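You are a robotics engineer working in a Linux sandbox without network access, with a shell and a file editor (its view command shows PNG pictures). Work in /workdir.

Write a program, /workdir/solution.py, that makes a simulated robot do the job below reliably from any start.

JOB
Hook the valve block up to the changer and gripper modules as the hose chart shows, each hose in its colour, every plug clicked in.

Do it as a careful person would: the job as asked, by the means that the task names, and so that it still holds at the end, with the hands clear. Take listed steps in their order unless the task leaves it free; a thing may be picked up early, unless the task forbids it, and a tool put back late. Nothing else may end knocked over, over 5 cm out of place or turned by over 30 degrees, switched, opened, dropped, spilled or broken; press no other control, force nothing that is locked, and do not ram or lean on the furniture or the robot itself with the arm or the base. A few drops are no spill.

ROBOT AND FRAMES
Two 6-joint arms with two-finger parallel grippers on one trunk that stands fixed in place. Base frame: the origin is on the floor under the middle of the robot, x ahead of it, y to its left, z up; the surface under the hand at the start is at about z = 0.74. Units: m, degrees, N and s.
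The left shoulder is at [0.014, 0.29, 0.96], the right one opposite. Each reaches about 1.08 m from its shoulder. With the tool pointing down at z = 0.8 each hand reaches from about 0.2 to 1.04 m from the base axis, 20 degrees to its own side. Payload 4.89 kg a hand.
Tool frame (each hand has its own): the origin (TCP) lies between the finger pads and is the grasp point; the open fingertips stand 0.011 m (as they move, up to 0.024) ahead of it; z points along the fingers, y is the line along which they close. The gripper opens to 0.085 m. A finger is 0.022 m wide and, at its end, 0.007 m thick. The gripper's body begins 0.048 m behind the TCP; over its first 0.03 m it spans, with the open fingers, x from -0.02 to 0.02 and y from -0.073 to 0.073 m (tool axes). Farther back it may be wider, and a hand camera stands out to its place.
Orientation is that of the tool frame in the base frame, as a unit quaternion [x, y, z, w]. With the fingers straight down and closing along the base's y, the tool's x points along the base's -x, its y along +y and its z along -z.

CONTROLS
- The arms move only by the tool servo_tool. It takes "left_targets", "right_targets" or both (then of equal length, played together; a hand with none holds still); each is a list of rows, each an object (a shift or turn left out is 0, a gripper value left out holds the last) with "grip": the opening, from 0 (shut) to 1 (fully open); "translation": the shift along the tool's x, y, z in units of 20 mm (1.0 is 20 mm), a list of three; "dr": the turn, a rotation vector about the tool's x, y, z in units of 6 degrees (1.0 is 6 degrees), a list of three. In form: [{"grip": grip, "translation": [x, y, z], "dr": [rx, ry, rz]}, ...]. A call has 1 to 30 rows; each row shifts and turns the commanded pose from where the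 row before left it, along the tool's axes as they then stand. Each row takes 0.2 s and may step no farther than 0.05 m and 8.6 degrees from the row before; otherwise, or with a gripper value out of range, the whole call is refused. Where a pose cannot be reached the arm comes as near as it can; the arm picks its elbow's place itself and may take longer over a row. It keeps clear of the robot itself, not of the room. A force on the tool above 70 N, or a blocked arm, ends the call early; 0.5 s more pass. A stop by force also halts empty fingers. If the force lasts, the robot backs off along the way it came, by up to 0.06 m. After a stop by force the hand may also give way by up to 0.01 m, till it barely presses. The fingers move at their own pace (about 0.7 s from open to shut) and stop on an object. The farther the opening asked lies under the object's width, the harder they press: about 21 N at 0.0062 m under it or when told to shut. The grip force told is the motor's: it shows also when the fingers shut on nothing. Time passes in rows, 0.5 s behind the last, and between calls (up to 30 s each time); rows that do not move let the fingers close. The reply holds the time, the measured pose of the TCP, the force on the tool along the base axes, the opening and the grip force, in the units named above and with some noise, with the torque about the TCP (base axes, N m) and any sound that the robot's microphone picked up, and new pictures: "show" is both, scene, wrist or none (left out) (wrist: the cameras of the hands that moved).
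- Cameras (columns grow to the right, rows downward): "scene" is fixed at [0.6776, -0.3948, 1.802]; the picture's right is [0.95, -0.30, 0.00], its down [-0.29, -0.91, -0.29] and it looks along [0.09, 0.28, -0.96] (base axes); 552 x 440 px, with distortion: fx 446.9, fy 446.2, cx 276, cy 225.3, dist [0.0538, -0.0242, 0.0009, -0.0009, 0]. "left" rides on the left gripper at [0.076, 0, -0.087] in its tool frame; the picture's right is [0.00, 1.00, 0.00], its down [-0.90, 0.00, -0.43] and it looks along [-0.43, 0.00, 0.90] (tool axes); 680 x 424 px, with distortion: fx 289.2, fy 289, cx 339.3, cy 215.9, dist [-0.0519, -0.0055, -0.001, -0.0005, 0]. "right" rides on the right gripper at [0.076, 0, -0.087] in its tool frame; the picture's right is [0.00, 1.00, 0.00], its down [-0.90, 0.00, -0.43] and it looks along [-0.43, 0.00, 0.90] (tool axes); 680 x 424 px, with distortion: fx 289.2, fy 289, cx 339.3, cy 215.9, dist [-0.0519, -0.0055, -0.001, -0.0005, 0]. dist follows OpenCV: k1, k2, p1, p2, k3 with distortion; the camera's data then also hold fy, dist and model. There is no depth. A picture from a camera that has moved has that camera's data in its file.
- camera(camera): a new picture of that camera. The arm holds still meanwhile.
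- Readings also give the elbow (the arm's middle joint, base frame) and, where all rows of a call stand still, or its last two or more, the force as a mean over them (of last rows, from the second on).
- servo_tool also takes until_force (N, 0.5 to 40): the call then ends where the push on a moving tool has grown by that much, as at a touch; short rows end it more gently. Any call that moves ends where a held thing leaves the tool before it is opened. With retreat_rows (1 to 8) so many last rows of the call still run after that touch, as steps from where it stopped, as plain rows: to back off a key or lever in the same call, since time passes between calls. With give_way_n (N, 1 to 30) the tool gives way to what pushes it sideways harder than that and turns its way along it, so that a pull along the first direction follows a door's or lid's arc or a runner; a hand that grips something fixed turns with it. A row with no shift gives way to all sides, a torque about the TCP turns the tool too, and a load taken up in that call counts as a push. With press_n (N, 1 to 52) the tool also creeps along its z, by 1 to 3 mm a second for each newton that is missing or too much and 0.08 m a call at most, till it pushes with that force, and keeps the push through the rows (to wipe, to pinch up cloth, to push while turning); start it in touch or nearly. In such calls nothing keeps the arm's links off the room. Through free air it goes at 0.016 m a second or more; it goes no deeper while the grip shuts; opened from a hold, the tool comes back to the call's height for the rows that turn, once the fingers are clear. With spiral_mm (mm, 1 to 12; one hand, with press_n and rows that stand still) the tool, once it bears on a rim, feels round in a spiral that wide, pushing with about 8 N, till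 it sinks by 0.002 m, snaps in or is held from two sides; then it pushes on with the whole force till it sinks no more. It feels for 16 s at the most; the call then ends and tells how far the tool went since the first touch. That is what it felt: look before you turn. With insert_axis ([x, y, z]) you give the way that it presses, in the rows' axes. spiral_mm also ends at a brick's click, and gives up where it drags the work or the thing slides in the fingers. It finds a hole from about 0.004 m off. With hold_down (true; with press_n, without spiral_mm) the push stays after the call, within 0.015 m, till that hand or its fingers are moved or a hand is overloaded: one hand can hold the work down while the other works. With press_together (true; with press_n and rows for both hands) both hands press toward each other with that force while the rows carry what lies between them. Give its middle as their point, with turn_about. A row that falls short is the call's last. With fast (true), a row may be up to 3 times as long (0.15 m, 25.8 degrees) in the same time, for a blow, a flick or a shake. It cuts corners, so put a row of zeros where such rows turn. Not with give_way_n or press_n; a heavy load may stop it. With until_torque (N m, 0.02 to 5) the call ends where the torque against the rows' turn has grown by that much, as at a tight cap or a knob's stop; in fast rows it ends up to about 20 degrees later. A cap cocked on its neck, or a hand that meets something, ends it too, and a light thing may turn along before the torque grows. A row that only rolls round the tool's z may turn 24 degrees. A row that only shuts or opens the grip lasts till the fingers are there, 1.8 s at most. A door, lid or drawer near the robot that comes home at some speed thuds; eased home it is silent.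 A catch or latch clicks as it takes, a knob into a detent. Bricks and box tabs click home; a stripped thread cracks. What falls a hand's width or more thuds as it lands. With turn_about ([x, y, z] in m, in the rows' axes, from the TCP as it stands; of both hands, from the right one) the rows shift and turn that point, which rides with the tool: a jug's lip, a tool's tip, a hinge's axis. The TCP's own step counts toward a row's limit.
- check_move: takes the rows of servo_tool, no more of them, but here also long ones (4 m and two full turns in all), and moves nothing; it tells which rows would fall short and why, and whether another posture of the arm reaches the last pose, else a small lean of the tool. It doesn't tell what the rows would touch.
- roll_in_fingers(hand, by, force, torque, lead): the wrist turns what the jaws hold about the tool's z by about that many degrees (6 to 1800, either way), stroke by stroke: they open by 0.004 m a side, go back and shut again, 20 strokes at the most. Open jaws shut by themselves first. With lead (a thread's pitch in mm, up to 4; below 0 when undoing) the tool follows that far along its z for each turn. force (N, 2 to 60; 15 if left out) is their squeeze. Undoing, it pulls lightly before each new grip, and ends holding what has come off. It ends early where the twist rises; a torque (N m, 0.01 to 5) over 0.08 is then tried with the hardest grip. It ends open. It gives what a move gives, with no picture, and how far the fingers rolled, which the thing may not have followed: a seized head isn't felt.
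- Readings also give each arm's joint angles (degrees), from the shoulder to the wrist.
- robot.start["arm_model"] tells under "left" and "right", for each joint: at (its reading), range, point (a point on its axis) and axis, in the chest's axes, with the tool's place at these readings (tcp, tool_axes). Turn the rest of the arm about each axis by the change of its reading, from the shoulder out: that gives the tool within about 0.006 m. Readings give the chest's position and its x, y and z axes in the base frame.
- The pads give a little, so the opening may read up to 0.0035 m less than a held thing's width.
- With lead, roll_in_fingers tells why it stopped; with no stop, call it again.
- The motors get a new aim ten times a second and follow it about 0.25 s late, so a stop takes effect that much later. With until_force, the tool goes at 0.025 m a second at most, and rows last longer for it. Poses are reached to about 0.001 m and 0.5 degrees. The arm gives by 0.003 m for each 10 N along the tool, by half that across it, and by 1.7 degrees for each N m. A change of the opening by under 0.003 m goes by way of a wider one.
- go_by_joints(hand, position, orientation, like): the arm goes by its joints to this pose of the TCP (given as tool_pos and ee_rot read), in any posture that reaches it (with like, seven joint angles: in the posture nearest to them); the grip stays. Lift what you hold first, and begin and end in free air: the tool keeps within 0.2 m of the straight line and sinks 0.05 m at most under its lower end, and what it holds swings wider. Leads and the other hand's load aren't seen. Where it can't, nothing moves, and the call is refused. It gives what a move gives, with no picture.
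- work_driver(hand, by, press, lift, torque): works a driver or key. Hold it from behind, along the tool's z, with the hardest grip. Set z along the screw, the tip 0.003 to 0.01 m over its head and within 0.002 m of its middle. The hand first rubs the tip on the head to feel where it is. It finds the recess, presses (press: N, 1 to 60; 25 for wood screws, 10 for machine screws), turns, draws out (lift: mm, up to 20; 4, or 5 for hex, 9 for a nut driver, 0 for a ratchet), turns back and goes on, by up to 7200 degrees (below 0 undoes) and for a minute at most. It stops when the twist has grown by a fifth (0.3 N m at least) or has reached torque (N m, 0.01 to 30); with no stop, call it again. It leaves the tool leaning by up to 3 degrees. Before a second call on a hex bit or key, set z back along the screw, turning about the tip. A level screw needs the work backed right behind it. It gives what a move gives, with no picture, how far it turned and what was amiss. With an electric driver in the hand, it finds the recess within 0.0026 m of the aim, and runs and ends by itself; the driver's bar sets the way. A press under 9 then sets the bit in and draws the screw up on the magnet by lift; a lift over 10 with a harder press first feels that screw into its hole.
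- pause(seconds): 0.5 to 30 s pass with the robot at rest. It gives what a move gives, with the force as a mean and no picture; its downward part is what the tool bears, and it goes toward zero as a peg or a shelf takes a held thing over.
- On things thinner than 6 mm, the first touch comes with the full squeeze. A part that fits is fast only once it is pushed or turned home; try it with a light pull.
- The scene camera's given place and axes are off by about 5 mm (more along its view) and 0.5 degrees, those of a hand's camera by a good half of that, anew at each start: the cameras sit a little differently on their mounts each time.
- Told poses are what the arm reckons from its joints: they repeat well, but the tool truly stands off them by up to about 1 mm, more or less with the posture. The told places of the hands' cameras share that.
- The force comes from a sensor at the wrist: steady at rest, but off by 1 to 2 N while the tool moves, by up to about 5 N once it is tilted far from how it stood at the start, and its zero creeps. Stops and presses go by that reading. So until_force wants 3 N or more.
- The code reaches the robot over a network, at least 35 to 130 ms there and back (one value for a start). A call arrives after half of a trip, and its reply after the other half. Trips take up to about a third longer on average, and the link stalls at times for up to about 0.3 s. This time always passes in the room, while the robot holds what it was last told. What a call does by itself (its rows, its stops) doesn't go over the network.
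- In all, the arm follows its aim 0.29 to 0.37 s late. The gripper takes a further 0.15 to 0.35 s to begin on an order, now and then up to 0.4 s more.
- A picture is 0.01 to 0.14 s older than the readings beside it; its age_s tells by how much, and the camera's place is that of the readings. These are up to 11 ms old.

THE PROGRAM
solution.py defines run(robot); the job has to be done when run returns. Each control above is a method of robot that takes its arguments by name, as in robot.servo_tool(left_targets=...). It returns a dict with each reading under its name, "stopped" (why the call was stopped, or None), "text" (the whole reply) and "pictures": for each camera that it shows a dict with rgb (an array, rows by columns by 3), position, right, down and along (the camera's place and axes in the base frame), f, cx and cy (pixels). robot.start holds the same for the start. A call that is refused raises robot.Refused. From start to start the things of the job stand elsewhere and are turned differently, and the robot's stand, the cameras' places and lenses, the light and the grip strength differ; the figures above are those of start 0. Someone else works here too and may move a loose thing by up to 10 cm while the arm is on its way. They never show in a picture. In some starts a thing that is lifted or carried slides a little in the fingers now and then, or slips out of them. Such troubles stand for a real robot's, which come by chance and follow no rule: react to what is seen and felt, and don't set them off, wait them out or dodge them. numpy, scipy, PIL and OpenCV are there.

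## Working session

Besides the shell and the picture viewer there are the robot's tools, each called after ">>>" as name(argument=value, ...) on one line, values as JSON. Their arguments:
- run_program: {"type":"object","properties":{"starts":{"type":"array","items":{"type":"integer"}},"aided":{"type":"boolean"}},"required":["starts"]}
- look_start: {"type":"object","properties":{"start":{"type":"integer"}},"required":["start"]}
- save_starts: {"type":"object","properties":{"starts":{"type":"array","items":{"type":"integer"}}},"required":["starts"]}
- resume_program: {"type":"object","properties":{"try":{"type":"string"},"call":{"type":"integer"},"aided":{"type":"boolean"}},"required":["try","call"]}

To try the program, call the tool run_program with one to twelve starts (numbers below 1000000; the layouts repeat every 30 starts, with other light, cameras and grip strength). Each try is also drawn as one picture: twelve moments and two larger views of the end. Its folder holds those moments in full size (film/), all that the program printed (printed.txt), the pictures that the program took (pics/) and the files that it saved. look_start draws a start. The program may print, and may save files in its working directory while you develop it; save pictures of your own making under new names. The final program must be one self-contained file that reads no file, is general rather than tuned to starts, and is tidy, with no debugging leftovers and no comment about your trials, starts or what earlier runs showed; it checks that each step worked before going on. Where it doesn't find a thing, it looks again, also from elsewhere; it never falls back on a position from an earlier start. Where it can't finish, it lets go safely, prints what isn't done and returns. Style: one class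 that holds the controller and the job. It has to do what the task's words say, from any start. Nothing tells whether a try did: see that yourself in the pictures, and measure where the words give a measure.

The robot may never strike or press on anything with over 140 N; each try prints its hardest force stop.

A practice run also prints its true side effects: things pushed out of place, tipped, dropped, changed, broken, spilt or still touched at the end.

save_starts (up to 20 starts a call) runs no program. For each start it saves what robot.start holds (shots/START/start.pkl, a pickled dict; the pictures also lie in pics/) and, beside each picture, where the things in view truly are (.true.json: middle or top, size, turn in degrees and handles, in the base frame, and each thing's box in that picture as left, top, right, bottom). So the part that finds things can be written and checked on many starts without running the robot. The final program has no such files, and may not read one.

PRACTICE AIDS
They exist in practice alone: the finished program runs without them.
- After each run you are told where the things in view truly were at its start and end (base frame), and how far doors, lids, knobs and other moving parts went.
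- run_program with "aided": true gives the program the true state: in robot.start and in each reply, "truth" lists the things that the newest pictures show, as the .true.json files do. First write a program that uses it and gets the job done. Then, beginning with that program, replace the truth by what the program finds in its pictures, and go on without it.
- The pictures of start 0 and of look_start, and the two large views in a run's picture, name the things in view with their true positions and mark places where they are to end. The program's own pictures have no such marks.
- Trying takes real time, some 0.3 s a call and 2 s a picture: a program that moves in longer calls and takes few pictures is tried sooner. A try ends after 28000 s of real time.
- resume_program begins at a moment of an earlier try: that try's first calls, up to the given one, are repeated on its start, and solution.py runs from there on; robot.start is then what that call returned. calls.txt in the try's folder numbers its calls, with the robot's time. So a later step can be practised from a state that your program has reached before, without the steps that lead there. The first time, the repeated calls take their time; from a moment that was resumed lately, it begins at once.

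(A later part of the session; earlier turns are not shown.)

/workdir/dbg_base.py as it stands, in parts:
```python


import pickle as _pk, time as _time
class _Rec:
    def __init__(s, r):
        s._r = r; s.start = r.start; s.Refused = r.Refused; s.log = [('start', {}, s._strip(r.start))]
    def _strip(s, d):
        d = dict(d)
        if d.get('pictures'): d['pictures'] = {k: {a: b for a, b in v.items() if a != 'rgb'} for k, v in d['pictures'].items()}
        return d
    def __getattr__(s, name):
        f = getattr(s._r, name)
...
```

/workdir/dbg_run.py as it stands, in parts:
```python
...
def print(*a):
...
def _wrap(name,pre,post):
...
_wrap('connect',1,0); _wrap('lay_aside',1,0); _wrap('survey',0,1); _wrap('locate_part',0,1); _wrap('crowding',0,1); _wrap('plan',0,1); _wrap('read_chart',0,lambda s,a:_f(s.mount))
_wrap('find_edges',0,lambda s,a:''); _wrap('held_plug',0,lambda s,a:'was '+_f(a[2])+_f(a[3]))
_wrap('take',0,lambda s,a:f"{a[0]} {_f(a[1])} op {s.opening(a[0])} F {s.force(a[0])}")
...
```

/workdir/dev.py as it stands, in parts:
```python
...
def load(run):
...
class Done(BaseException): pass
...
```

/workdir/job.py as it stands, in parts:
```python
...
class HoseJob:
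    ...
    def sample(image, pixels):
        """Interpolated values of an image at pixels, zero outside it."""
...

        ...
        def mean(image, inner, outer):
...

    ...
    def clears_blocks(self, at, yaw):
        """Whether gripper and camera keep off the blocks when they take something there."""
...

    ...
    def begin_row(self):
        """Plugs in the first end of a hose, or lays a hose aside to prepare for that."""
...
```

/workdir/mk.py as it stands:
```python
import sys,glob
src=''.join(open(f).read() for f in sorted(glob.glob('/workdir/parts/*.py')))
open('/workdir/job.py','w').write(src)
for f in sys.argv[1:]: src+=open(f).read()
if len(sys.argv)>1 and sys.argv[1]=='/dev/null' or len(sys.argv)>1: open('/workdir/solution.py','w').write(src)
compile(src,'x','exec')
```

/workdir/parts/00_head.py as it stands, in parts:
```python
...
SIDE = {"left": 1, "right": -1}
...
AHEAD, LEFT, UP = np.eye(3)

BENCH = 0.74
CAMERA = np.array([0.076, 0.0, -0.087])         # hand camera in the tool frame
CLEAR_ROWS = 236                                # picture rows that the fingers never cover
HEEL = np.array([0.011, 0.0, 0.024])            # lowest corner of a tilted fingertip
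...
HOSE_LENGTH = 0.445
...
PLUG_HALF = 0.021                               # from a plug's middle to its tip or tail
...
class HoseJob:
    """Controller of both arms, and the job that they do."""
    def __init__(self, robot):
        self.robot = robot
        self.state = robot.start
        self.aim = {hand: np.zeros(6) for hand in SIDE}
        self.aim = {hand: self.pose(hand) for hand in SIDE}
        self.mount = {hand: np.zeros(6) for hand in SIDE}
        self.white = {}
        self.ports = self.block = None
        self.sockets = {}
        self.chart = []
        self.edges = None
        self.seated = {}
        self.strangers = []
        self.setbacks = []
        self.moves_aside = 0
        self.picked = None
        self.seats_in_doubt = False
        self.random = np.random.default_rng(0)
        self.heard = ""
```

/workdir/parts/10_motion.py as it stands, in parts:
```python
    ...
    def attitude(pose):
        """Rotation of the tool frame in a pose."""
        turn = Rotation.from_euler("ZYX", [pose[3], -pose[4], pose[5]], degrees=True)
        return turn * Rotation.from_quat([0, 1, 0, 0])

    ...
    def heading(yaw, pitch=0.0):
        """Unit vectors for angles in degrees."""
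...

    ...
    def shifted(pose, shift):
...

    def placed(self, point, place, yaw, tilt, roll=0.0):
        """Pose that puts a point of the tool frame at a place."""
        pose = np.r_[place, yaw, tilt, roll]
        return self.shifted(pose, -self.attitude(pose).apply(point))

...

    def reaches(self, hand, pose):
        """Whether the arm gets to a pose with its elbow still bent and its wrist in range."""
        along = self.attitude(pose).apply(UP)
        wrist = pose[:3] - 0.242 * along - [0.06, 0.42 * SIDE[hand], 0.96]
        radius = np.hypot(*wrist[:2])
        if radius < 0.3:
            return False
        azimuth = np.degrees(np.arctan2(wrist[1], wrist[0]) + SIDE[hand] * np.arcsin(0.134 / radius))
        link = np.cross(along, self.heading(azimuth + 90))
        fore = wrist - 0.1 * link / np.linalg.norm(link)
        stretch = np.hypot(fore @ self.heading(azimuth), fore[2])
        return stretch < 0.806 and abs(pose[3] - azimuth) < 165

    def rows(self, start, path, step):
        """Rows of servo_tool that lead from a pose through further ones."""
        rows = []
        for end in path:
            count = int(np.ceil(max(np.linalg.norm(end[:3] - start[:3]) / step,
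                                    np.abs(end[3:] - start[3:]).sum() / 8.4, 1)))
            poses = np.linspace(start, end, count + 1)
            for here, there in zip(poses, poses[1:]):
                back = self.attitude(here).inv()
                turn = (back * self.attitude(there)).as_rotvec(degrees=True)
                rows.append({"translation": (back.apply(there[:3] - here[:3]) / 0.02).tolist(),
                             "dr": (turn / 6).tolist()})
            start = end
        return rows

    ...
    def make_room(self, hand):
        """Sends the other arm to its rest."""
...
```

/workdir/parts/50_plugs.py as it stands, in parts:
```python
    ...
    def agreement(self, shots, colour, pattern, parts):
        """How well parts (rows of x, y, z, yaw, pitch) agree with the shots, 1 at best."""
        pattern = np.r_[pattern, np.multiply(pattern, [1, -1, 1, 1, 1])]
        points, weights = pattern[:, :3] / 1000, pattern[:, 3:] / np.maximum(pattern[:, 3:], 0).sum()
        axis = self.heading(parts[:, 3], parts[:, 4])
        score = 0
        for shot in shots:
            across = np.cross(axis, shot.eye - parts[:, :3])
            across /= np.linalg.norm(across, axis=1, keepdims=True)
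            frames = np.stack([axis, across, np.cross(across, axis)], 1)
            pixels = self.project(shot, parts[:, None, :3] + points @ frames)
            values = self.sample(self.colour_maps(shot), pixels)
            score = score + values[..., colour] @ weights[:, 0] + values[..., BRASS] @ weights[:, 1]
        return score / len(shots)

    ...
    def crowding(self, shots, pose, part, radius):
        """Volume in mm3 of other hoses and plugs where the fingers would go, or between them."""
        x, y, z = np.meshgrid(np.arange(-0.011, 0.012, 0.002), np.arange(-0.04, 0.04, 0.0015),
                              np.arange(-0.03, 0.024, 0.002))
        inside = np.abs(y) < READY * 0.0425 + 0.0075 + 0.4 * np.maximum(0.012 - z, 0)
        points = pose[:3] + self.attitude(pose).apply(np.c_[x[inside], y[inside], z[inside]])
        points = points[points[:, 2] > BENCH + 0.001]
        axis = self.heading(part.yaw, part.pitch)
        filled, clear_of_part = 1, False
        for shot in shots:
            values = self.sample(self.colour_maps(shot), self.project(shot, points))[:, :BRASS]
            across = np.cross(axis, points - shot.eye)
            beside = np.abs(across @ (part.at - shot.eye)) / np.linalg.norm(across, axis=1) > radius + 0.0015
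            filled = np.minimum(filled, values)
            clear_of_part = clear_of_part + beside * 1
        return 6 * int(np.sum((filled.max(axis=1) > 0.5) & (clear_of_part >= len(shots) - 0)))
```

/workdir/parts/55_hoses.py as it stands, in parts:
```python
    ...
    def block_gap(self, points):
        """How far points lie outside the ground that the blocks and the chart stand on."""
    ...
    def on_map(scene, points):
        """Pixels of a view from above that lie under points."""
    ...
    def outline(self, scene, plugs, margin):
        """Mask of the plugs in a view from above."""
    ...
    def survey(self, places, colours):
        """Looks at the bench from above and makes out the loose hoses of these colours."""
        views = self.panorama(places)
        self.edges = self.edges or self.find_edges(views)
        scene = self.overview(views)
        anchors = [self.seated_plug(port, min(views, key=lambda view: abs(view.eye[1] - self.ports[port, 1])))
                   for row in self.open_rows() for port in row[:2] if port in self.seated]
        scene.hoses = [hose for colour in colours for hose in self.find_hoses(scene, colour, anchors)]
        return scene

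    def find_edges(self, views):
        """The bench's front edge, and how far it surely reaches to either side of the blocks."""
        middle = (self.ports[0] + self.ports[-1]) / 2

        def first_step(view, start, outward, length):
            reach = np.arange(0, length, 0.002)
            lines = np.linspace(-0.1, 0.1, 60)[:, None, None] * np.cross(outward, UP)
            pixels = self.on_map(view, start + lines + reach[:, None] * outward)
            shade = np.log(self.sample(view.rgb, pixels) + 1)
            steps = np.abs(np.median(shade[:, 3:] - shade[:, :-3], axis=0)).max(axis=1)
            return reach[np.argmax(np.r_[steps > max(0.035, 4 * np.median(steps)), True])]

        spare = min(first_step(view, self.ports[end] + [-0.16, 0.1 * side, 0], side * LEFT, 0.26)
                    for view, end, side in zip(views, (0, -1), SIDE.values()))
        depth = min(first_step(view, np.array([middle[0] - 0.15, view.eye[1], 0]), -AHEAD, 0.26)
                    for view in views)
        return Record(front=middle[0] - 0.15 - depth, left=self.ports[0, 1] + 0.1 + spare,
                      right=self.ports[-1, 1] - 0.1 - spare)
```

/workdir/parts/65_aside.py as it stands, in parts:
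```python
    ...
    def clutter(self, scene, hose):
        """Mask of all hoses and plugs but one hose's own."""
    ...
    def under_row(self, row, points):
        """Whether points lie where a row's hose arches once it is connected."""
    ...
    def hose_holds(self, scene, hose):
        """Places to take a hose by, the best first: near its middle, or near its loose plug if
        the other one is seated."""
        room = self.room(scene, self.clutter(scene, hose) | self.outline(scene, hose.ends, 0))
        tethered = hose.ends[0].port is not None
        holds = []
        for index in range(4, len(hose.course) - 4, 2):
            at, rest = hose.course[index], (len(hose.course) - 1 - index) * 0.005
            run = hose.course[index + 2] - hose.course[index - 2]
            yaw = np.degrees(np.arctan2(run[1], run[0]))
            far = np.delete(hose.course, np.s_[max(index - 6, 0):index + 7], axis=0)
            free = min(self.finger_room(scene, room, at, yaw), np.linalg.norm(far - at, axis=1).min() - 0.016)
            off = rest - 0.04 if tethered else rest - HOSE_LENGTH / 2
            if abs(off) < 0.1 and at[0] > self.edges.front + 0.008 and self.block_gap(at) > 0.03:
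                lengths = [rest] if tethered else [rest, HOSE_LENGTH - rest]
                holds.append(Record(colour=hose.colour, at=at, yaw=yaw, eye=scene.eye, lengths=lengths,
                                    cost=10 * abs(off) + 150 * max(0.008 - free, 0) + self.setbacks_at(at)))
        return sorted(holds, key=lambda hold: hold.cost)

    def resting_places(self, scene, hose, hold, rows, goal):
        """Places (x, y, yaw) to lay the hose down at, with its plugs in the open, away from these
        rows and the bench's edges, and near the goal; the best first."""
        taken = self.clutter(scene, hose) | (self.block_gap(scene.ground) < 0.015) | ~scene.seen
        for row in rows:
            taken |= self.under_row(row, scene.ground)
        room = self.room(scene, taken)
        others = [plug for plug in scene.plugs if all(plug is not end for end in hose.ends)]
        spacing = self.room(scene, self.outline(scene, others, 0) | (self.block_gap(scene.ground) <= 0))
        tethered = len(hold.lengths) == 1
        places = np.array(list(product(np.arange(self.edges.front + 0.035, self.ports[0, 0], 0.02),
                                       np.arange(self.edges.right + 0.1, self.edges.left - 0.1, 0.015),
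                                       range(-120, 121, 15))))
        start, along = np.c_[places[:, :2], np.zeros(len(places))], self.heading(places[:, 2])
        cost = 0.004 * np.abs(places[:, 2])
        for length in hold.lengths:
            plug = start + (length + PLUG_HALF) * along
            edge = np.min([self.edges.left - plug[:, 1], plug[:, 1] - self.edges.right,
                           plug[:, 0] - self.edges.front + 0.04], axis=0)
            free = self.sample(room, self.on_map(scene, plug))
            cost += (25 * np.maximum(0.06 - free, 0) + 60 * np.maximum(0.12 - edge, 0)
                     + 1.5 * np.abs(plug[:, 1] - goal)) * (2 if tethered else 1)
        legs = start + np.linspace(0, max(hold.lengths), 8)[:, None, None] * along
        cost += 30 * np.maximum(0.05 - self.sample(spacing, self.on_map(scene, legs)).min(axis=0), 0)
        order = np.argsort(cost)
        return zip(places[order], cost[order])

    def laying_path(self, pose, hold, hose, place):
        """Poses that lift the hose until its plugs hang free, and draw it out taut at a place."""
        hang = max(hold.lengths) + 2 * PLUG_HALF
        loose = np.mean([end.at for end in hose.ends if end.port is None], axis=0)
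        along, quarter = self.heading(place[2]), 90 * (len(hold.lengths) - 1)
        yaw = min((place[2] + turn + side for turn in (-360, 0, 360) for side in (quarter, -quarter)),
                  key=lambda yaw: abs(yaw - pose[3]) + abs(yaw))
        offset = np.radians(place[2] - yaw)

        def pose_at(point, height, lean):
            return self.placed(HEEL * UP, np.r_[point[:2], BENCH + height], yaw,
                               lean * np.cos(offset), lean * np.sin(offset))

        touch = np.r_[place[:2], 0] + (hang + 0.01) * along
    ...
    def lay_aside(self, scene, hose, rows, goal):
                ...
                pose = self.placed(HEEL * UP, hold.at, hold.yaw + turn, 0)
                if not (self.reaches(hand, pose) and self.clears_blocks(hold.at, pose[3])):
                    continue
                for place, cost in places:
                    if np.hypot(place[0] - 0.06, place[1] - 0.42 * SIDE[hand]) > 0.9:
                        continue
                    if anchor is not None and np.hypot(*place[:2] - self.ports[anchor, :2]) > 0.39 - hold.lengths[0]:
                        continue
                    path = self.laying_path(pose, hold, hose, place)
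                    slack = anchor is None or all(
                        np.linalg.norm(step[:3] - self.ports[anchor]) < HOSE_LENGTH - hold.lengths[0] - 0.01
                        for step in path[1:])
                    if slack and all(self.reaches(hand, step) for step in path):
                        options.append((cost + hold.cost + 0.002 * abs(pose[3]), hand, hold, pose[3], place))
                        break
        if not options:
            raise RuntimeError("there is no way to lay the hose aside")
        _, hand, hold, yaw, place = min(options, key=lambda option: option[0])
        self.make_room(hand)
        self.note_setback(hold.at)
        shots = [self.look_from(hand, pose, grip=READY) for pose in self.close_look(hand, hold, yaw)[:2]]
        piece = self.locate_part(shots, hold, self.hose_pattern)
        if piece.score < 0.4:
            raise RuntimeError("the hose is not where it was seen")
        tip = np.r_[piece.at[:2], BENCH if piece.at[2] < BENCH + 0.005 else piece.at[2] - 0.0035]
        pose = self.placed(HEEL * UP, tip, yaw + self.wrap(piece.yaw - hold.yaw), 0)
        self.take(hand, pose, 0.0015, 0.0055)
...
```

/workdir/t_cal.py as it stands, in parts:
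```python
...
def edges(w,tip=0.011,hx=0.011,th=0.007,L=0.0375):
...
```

View /workdir/tmp/a.png

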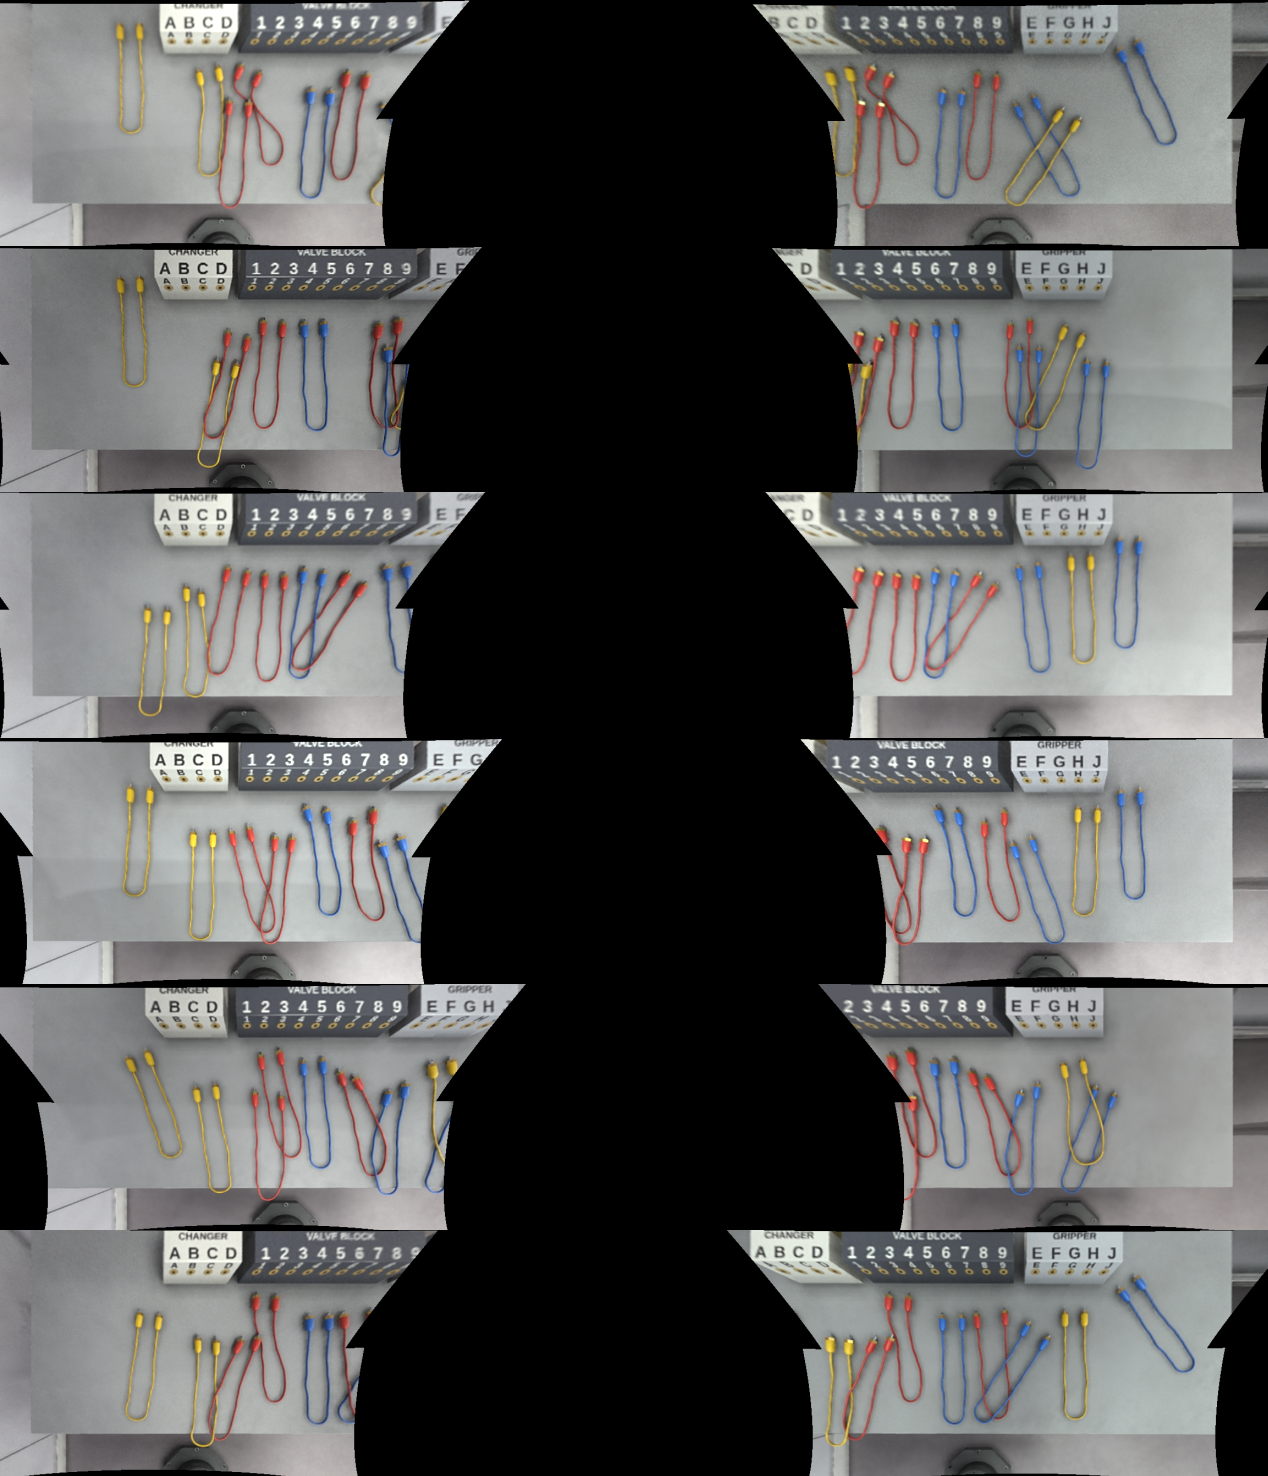

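```bash
cd /workdir; python - <<'E'
import re
def sub(f,a,b):
    s=open(f).read(); assert s.count(a)==1,(f,a,s.count(a)); open(f,'w').write(s.replace(a,b))
# edges
s=open('parts/55_hoses.py').read(); s=s[:s.index('\n    def find_edges')]; s=s.replace("        self.edges = self.edges or self.find_edges(views)\n",""); open('parts/55_hoses.py','w').write(s)
sub('parts/00_head.py',"BENCH = 0.74\n","BENCH = 0.74\nAPRON, WING = 0.345, 0.32                       # bench in front of the ports, and beside them\n")
sub('parts/00_head.py',"        self.edges = None\n","")
sub('parts/00_head.py',"        self.strangers = []\n","        self.strangers = []\n        self.trailing = None\n")
sub('parts/50_plugs.py',"len(shots) - 0","len(shots)")
# vector forms
sub('parts/10_motion.py','''        turn = Rotation.from_euler("ZYX", [pose[3], -pose[4], pose[5]], degrees=True)''','''        turn = Rotation.from_euler("ZYX", pose[..., 3:] * [1, -1, 1], degrees=True)''')
sub('parts/10_motion.py','''        pose = np.r_[place, yaw, tilt, roll]
        return self.shifted(pose, -self.attitude(pose).apply(point))''','''        pose = np.stack(np.broadcast_arrays(*np.transpose(place), yaw, tilt, roll), -1)
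        pose[..., :3] -= self.attitude(pose).apply(point)
        return pose''')
s=open('parts/10_motion.py').read()
a=s.index('    def reaches'); b=s.index('    def rows')
s=s[:a]+'''    def reaches(self, hand, pose):
        """Whether the arm gets to poses with its elbow still bent and its wrist in range."""
        along = self.attitude(pose).apply(UP)
        wrist = pose[..., :3] - 0.242 * along - [0.06, 0.42 * SIDE[hand], 0.96]
        radius = np.maximum(np.hypot(wrist[..., 0], wrist[..., 1]), 0.2)
        azimuth = np.degrees(np.arctan2(wrist[..., 1], wrist[..., 0]) + SIDE[hand] * np.arcsin(0.134 / radius))
        link = np.cross(along, self.heading(azimuth + 90))
        fore = wrist - 0.1 * link / np.linalg.norm(link, axis=-1, keepdims=True)
        stretch = np.hypot(np.sum(fore * self.heading(azimuth), axis=-1), fore[..., 2])
        return (radius > 0.3) & (stretch < 0.806) & (np.abs(pose[..., 3] - azimuth) < 165)

'''+s[b:]
open('parts/10_motion.py','w').write(s)
s=open('parts/65_aside.py').read()
a=s.index('    def resting_places'); b=s.index('        self.make_room(hand)')
s=s[:a]+'''    def resting_places(self, scene, hose, hold, rows, goal):
        """Places (x, y, yaw) to lay the hose down at, with its plugs in the open, away from these
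        rows and the bench's edges, and near the goal; and their costs."""
        taken = self.clutter(scene, hose) | (self.block_gap(scene.ground) < 0.015) | ~scene.seen
        for row in rows:
            taken |= self.under_row(row, scene.ground)
        room = self.room(scene, taken)
        others = [plug for plug in scene.plugs if all(plug is not end for end in hose.ends)]
        spacing = self.room(scene, self.outline(scene, others, 0) | (self.block_gap(scene.ground) <= 0))
        front, left, right = self.ports[0, 0] - APRON, self.ports[0, 1] + WING, self.ports[-1, 1] - WING
        places = np.array(list(product(np.arange(front + 0.035, self.ports[0, 0], 0.02),
                                       np.arange(right + 0.1, left - 0.1, 0.02), range(-120, 121, 15))))
        start, along = np.c_[places[:, :2], np.zeros(len(places))], self.heading(places[:, 2])
        cost = 0.004 * np.abs(places[:, 2])
        for length in hold.lengths:
            plug = start + (length + PLUG_HALF) * along
            edge = np.min([left - plug[:, 1], plug[:, 1] - right, plug[:, 0] - front + 0.04], axis=0)
            free = self.sample(room, self.on_map(scene, plug))
            cost += (25 * np.maximum(0.06 - free, 0) + 60 * np.maximum(0.12 - edge, 0)
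                     + 1.5 * np.abs(plug[:, 1] - goal)) * 2 / len(hold.lengths)
        legs = start + np.linspace(0, max(hold.lengths), 8)[:, None, None] * along
        cost += 30 * np.maximum(0.05 - self.sample(spacing, self.on_map(scene, legs)).min(axis=0), 0)
        return places, cost

    def laying_paths(self, pose, hold, hose, places):
        """Poses that lift the hose until its plugs hang free, and draw it out taut at each place."""
        hang = max(hold.lengths) + 2 * PLUG_HALF
        loose = np.mean([end.at for end in hose.ends if end.port is None], axis=0)
        start, along = np.c_[places[:, :2], np.full(len(places), BENCH)], self.heading(places[:, 2])
        yaws = places[:, 2] + np.array([[-90], [90]] if len(hold.lengths) == 2 else [[0]])
        yaw = yaws[np.argmin(np.abs(yaws - pose[3]) + np.abs(yaws), axis=0), np.arange(len(places))]
        offset = np.radians(places[:, 2] - yaw)

        def pose_at(ahead, height, lean):
            return self.placed(HEEL * UP, start + ahead * along + height * UP, yaw,
                               lean * np.cos(offset), lean * np.sin(offset))

        path = [self.shifted(pose, 0.03 * UP), np.r_[(hold.at + loose)[:2] / 2, BENCH + hang + 0.085, pose[3:]],
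                pose_at(hang - 0.01, hang + 0.06, 25), pose_at(hang + 0.01, hang, 25)]
        for angle in np.radians([15, 30, 45, 60, 75]):
            radius = hang + 0.008 * angle - 0.005
            path.append(pose_at(hang + 0.01 - radius * np.sin(angle), radius * np.cos(angle), 25 * np.cos(angle)))
        return np.stack(np.broadcast_arrays(*path, pose_at(0, 0.02, 0)), axis=1)

    def lay_aside(self, scene, hose, rows, goal):
        """Takes a hose up and lays it where its plugs are free of these rows and easy to pick."""
        self.moves_aside += 1
        anchor = hose.ends[0].port
        options = []
        for hold in self.hose_holds(scene, hose)[:3]:
            places, costs = self.resting_places(scene, hose, hold, rows, goal)
            for hand, turn in product(SIDE, (0, 180, -180)):
                pose = self.placed(HEEL * UP, hold.at, hold.yaw + turn, 0)
                if not (self.reaches(hand, pose) and self.clears_blocks(hold.at, pose[3])):
                    continue
                paths = self.laying_paths(pose, hold, hose, places)
                usable = self.reaches(hand, paths.reshape(-1, 6)).reshape(paths.shape[:2]).all(axis=1)
                if anchor is not None:
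                    spans = np.linalg.norm(paths[:, 1:, :3] - self.ports[anchor], axis=2)
                    usable &= spans.max(axis=1) < HOSE_LENGTH - hold.lengths[0] - 0.01
                if usable.any():
                    best = np.argmin(np.where(usable, costs, np.inf))
                    options.append((costs[best] + hold.cost + 0.002 * abs(pose[3]), hand, hold, pose[3], places[best]))
        if not options:
            raise RuntimeError("there is no way to lay the hose aside")
        _, hand, hold, yaw, place = min(options, key=lambda option: option[0])
'''+s[b:]
s=s.replace("path = self.laying_path(pose, hold, hose, place)\n        self.carry","path = self.laying_paths(pose, hold, hose, place[None])[0]\n        self.carry")
s=s.replace("at[0] > self.edges.front + 0.008","at[0] > self.ports[0, 0] - APRON + 0.008")
open('parts/65_aside.py','w').write(s)
sub('dbg_run.py',"_wrap('find_edges',0,lambda s,a:''); ","")
E
python mk.py; cat > t_plan.py <<'E'
from dev import *
S=pickle.load(open('tmp/views.pkl','rb'))
class R: start=pickle.load(open('shots/0/start.pkl','rb'))
for s,(V,*rest) in S.items():
    j=HoseJob(R); j.ports,j.block,j.sockets,j.mount=rest; j.make_room=lambda h:None
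    j.chart=[(4+i,m,c) for i,(m,c) in enumerate(zip((1,0,3,2,14,13,17,15,16),(2,0,1,2,0,1,2,0,1)))]
    j.panorama=lambda p:V
    f=j.plan
    def plan(hoses,*a):
        t=time.time(); st=f(hoses,*a); print(s,round(time.time()-t,1),[(row[0]-3,'RYB'[row[2]],round(float(hoses[i].ends[0].at[1]-j.ports[8,1]),2)) for row,i in st]); return st
    j.plan=plan
    j.connect=lambda *a:print('connect',a[0].at,a[1])
    def cl(hand,hold,yaw): print('aside',hand,hold.at,hold.lengths,yaw,sys._getframe(1).f_locals['place'],sys._getframe(1).f_locals['_']); raise Done()
    j.close_look=cl
    t=time.time()
    try: j.begin_row()
    except Done: pass
    except RuntimeError as e: print(e)
    print(round(time.time()-t,1))
E
python t_plan.py
```

```text
0 0.1 [(9, 'Y', -0.26), (8, 'R', 0.12), (2, 'R', 0.18), (1, 'B', -0.17), (3, 'Y', 0.38), (4, 'B', -0.04), (5, 'R', -0.08), (6, 'Y', 0.25), (7, 'B', -0.4)]
aside right [ 0.6177 -0.1102  0.744 ] [0.22, 0.225] 81.9306567085227 [  0.5953  -0.199  -75.    ] 1.3541441782400323
11.1
2 0.1 [(2, 'R', 0.14), (1, 'B', 0.01), (3, 'Y', 0.38), (4, 'B', -0.18), (5, 'R', -0.15), (6, 'Y', -0.28), (7, 'B', -0.33), (8, 'R', 0.06), (9, 'Y', 0.21)]
aside left [0.6109 0.1187 0.744 ] [0.22, 0.225] 86.93111865932278 [0.5945 0.5116 0.    ] 2.2543781366424382
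11.4
5 0.2 [(2, 'R', 0.18), (1, 'B', -0.03), (3, 'Y', 0.36), (4, 'B', -0.22), (5, 'R', -0.12), (6, 'Y', 0.28), (9, 'Y', -0.29), (7, 'B', -0.44), (8, 'R', 0.06)]
aside left [0.5962 0.108  0.744 ] [0.225, 0.22] -85.11362692125296 [  0.5943   0.4901 -15.    ] 2.062113114077414
14.6
8 0.4 [(2, 'R', 0.17), (1, 'B', 0.0), (3, 'Y', 0.4), (4, 'B', -0.17), (5, 'R', -0.1), (6, 'Y', 0.26), (8, 'R', 0.08), (9, 'Y', -0.35), (7, 'B', -0.4)]
aside left [0.5677 0.1358 0.744 ] [0.2, 0.245] -35.8941339044968 [0.5942 0.5408 0.    ] 2.2994426266712886
11.8
11 0.2 [(1, 'B', 0.01), (2, 'R', 0.11), (3, 'Y', 0.36), (4, 'B', -0.18), (5, 'R', -0.11), (6, 'Y', 0.25), (9, 'Y', -0.28), (7, 'B', -0.39), (8, 'R', 0.12)]
aside left [0.5747 0.2335 0.744 ] [0.27, 0.175] 6.936076659386202 [0.594  0.5907 0.    ] 2.4844406162228005
9.8
14 0.2 [(2, 'R', 0.12), (1, 'B', -0.0), (3, 'Y', 0.38), (4, 'B', -0.23), (5, 'R', -0.08), (6, 'Y', 0.21), (9, 'Y', -0.32), (7, 'B', -0.41), (8, 'R', 0.12)]
aside left [0.5755 0.1765 0.744 ] [0.17, 0.275] -12.09642906865744 [  0.6739   0.408  -15.    ] 2.2655563755105175
10.5
```

```bash
cd /workdir; python -m cProfile -s cumtime t_plan.py | head -45 | cut -c1-150; python -c "import scipy,numpy;print(scipy.__version__,numpy.__version__)"
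```

```text
0 0.3 [(9, 'Y', -0.26), (8, 'R', 0.12), (2, 'R', 0.18), (1, 'B', -0.17), (3, 'Y', 0.38), (4, 'B', -0.04), (5, 'R', -0.08), (6, 'Y', 0.25), (7, 'B', -0
aside right [ 0.6177 -0.1102  0.744 ] [0.22, 0.225] 81.9306567085227 [  0.5953  -0.199  -75.    ] 1.3541441782400323
11.4
2 0.3 [(2, 'R', 0.14), (1, 'B', 0.01), (3, 'Y', 0.38), (4, 'B', -0.18), (5, 'R', -0.15), (6, 'Y', -0.28), (7, 'B', -0.33), (8, 'R', 0.06), (9, 'Y', 0.
aside left [0.6109 0.1187 0.744 ] [0.22, 0.225] 86.93111865932278 [0.5945 0.5116 0.    ] 2.2543781366424382
13.1
5 0.3 [(2, 'R', 0.18), (1, 'B', -0.03), (3, 'Y', 0.36), (4, 'B', -0.22), (5, 'R', -0.12), (6, 'Y', 0.28), (9, 'Y', -0.29), (7, 'B', -0.44), (8, 'R', 0
aside left [0.5962 0.108  0.744 ] [0.225, 0.22] -85.11362692125296 [  0.5943   0.4901 -15.    ] 2.062113114077414
12.2
8 0.3 [(2, 'R', 0.17), (1, 'B', 0.0), (3, 'Y', 0.4), (4, 'B', -0.17), (5, 'R', -0.1), (6, 'Y', 0.26), (8, 'R', 0.08), (9, 'Y', -0.35), (7, 'B', -0.4)]
aside left [0.5677 0.1358 0.744 ] [0.2, 0.245] -35.8941339044968 [0.5942 0.5408 0.    ] 2.2994426266712886
8.8
11 0.3 [(1, 'B', 0.01), (2, 'R', 0.11), (3, 'Y', 0.36), (4, 'B', -0.18), (5, 'R', -0.11), (6, 'Y', 0.25), (9, 'Y', -0.28), (7, 'B', -0.39), (8, 'R', 0
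aside left [0.5747 0.2335 0.744 ] [0.27, 0.175] 6.936076659386202 [0.594  0.5907 0.    ] 2.4844406162228005
8.9
14 0.2 [(2, 'R', 0.12), (1, 'B', -0.0), (3, 'Y', 0.38), (4, 'B', -0.23), (5, 'R', -0.08), (6, 'Y', 0.21), (9, 'Y', -0.32), (7, 'B', -0.41), (8, 'R', 0
aside left [0.5755 0.1765 0.744 ] [0.17, 0.275] -12.09642906865744 [  0.6739   0.408  -15.    ] 2.2655563755105175
9.3
         6337194 function calls (6272380 primitive calls) in 64.467 seconds

   Ordered by: cumulative time

   ncalls  tottime  percall  cumtime  percall filename:lineno(function)
    511/1    0.006    0.000   64.468   64.468 {built-in method builtins.exec}
        1    0.003    0.003   64.468   64.468 t_plan.py:1(<module>)
        6    0.004    0.001   63.735   10.622 job.py:1083(begin_row)
        6    0.007    0.001   40.248    6.708 job.py:997(lay_aside)
    24933   35.832    0.001   35.955    0.001 job.py:64(attitude)
    11359    1.517    0.000   23.678    0.002 job.py:104(reaches)
        6    0.000    0.000   17.742    2.957 job.py:735(survey)
     9024    0.704    0.000   17.092    0.002 job.py:85(placed)
       63    0.037    0.001   17.012    0.270 job.py:977(laying_paths)
      504    0.225    0.000   16.770    0.033 job.py:986(pose_at)
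       18    0.008    0.000   16.046    0.891 job.py:707(find_hoses)
      108    7.534    0.070   15.433    0.143 job.py:648(trace)
    23228    4.483    0.000    4.483    0.000 {method 'argsort' of 'numpy.ndarray' objects}
    11340    0.034    0.000    4.400    0.000 _arraysetops_impl.py:145(unique)
    11340    0.729    0.000    4.355    0.000 _arraysetops_impl.py:348(_unique1d)
      324    0.024    0.000    2.934    0.009 job.py:1052(first_move)
     2220    0.044    0.000    2.897    0.001 job.py:761(plug_grasp)
    11564    0.095    0.000    2.163    0.000 {built-in method builtins.sum}
     4922    0.006    0.000    2.079    0.000 {built-in method builtins.all}
    10856    0.017    0.000    2.068    0.000 job.py:770(<genexpr>)
    34020    0.069    0.000    2.068    0.000 job.py:669(<genexpr>)
       71    0.004    0.000    1.707    0.024 __init__.py:1(<module>)
1.16.1 2.3.5
```

```bash
cd /workdir; cat > ed.py <<'E'
def sub(f,a,b):
    f='/workdir/parts/'+[x for x in __import__('os').listdir('/workdir/parts') if x.startswith(f)][0] if f[0].isdigit() else f
    s=open(f).read(); assert s.count(a)==1,(f,a,s.count(a)); open(f,'w').write(s.replace(a,b))
def method(f,name,text):
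    import re
    f='/workdir/parts/'+[x for x in __import__('os').listdir('/workdir/parts') if x.startswith(f)][0]
    s=open(f).read()
    m=re.search(r'(    @staticmethod\n)?    def '+name+r'\(.*?(?=\n    @staticmethod|\n    def |\n    # ---|\n\ndef |\Z)',s,re.S)
    assert m,name
    open(f,'w').write(s[:m.start()]+text.lstrip('\n')+s[m.end():] if text.strip() else s[:m.start()]+s[m.end()+1:])
E
python - <<'E'
from ed import *
sub('65',"        return places, cost\n","        best = np.argsort(cost)[:4000]\n        return places[best], cost[best]\n")
E
python mk.py dbg_base.py dbg_run.py
```

```text
(no output)
```

>>> run_program(starts=[0,5])

```text
start 0: the program ran to its end; ended at 1810 s after 673 calls; force stops 2, the hardest at 70 N; side effects: ah red hose5 a on the floor; ah red hose5 b on the floor; ah red hose8 a on the floor; ah red hose8 b on the floor; picture: runs/009_start0/film.png
truly, at the start (base frame, m): blue hose middle [0.677, -0.047, 0.743]; blue plug middle [0.808, -0.036, 0.747], turned -94.0 degrees; blue plug middle [0.804, -0.079, 0.747], turned -94.0 degrees; red hose middle [0.651, 0.137, 0.743]; red plug middle [0.782, 0.148, 0.747], turned -95.0 degrees; red plug middle [0.778, 0.104, 0.747], turned -95.0 degrees; yellow hose middle [0.823, 0.37, 0.743]; yellow plug middle [0.953, 0.394, 0.747], turned -89.0 degrees; yellow plug middle [0.953, 0.349, 0.747], turned -89.0 degrees; blue hose middle [0.791, -0.513, 0.743]; blue plug middle [0.901, -0.439, 0.747], turned -66.0 degrees; blue plug middle [0.919, -0.479, 0.747], turned -66.0 degrees; red hose middle [0.741, 0.073, 0.743]; red plug middle [0.862, 0.125, 0.747], turned -112.0 degrees; red plug middle [0.845, 0.084, 0.747], turned -112.0 degrees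; yellow hose middle [0.726, 0.187, 0.743]
truly, at the end (base frame, m): blue hose middle [0.781, 0.185, 0.762]; blue plug middle [0.894, 0.105, 0.78], turned -90.0 degrees; blue plug middle [0.894, 0.24, 0.78], turned -90.0 degrees; red hose middle [0.779, -0.157, 0.763]; red plug middle [0.894, -0.275, 0.78], turned 90.0 degrees; red plug middle [0.893, -0.035, 0.78], turned 90.0 degrees; yellow hose middle [0.833, -0.166, 0.766]; yellow plug middle [0.894, -0.24, 0.78], turned 89.0 degrees; yellow plug middle [0.894, -0.07, 0.78], turned 90.0 degrees; blue hose middle [0.786, -0.246, 0.762]; blue plug middle [0.894, -0.105, 0.78], turned -90.0 degrees; blue plug middle [0.894, -0.38, 0.78], turned -90.0 degrees; red hose middle [0.647, 0.146, 0.007]; yellow hose middle [0.77, 0.11, 0.757]; yellow plug middle [0.894, 0.17, 0.78], turned -90.0 degrees; yellow plug middle [0.894, 0.035, 0.78], turned -90.0 degrees
14 seated; aside 34 | a move ended early: stopped in row 4 (right hand): the force on the tool passed its limit at 70 N (the readings are from after the stop); the commanded pose is now the measured one. there is no way to lay the hose aside. no hose of a wanted colour is in sight. no hose of a wanted colour is in sight. no hose of a wanted colour is in sight. no hose of a wanted colour is in sight. no hose of a wanted colour is in sight. no hose of a wanted colour is in sight. no hose of a wanted colour is in sight. no hose of a wanted colour is in sight. no hose of a wanted colour is in sight. no hose of a wanted colour is in sight. no hose of a wanted colour is in sight. no hose of a wanted colour is in sight.

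start 5: the program ran to its end; ended at 1173 s after 488 calls; force stops 0; side effects: ah red hose5 a on the floor; ah red hose5 b on the floor; picture: runs/009_start5/film.png
truly, at the start (base frame, m): blue hose middle [0.704, 0.026, 0.744]; blue plug middle [0.835, 0.03, 0.747], turned -98.0 degrees; blue plug middle [0.829, -0.014, 0.747], turned -102.0 degrees; red hose middle [0.709, 0.208, 0.744]; red plug middle [0.839, 0.201, 0.747], turned -105.0 degrees; red plug middle [0.83, 0.157, 0.747], turned -105.0 degrees; yellow hose middle [0.618, 0.369, 0.743]; yellow plug middle [0.749, 0.38, 0.747], turned -95.0 degrees; yellow plug middle [0.745, 0.336, 0.747], turned -95.0 degrees; blue hose middle [0.772, -0.403, 0.743]; blue plug middle [0.902, -0.385, 0.747], turned -92.0 degrees; blue plug middle [0.901, -0.429, 0.747], turned -92.0 degrees; red hose middle [0.695, 0.104, 0.743]; red plug middle [0.825, 0.116, 0.747], turned -94.0 degrees; red plug middle [0.822, 0.072, 0.747], turned -94.0 degrees; yellow hose middle [0.661, 0.271, 0.743]
truly, at the end (base frame, m): blue hose middle [0.841, 0.124, 0.774]; blue plug middle [0.893, 0.288, 0.78], turned -86.0 degrees; blue plug middle [0.897, 0.12, 0.759], turned 128.0 degrees; red hose middle [0.781, 0.207, 0.759]; red plug middle [0.894, 0.324, 0.78], turned -90.0 degrees; red plug middle [0.894, 0.12, 0.78], turned -90.0 degrees; yellow hose middle [0.771, -0.109, 0.764]; yellow plug middle [0.894, -0.02, 0.78], turned -90.0 degrees; yellow plug middle [0.894, -0.19, 0.779], turned -90.0 degrees; blue hose middle [0.8, -0.195, 0.766]; blue plug middle [0.894, -0.33, 0.78], turned -90.0 degrees; blue plug middle [0.894, -0.055, 0.78], turned -90.0 degrees; red hose middle [0.666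, 0.678, 0.032]; yellow hose middle [0.803, 0.112, 0.759]; yellow plug middle [0.893, 0.219, 0.779], turned -90.0 degrees; yellow plug middle [0.894, 0.085, 0.78], turned -91.0 degrees
16 seated; aside 9 | the fingers missed it. the plug would not click in. the fingers missed it. no hose of a wanted colour is in sight. no hose of a wanted colour is in sight. no hose of a wanted colour is in sight. no hose of a wanted colour is in sight. no hose of a wanted colour is in sight. no hose of a wanted colour is in sight. no hose of a wanted colour is in sight. no hose of a wanted colour is in sight. no hose of a wanted colour is in sight. no hose of a wanted colour is in sight. no hose of a wanted colour is in sight. no hose of a wanted colour is in sight. no hose of a wanted colour is in sight. no hose of a wanted colour is in sight. no hose of a wanted colour is in sight. no hose of a wanted colou
```

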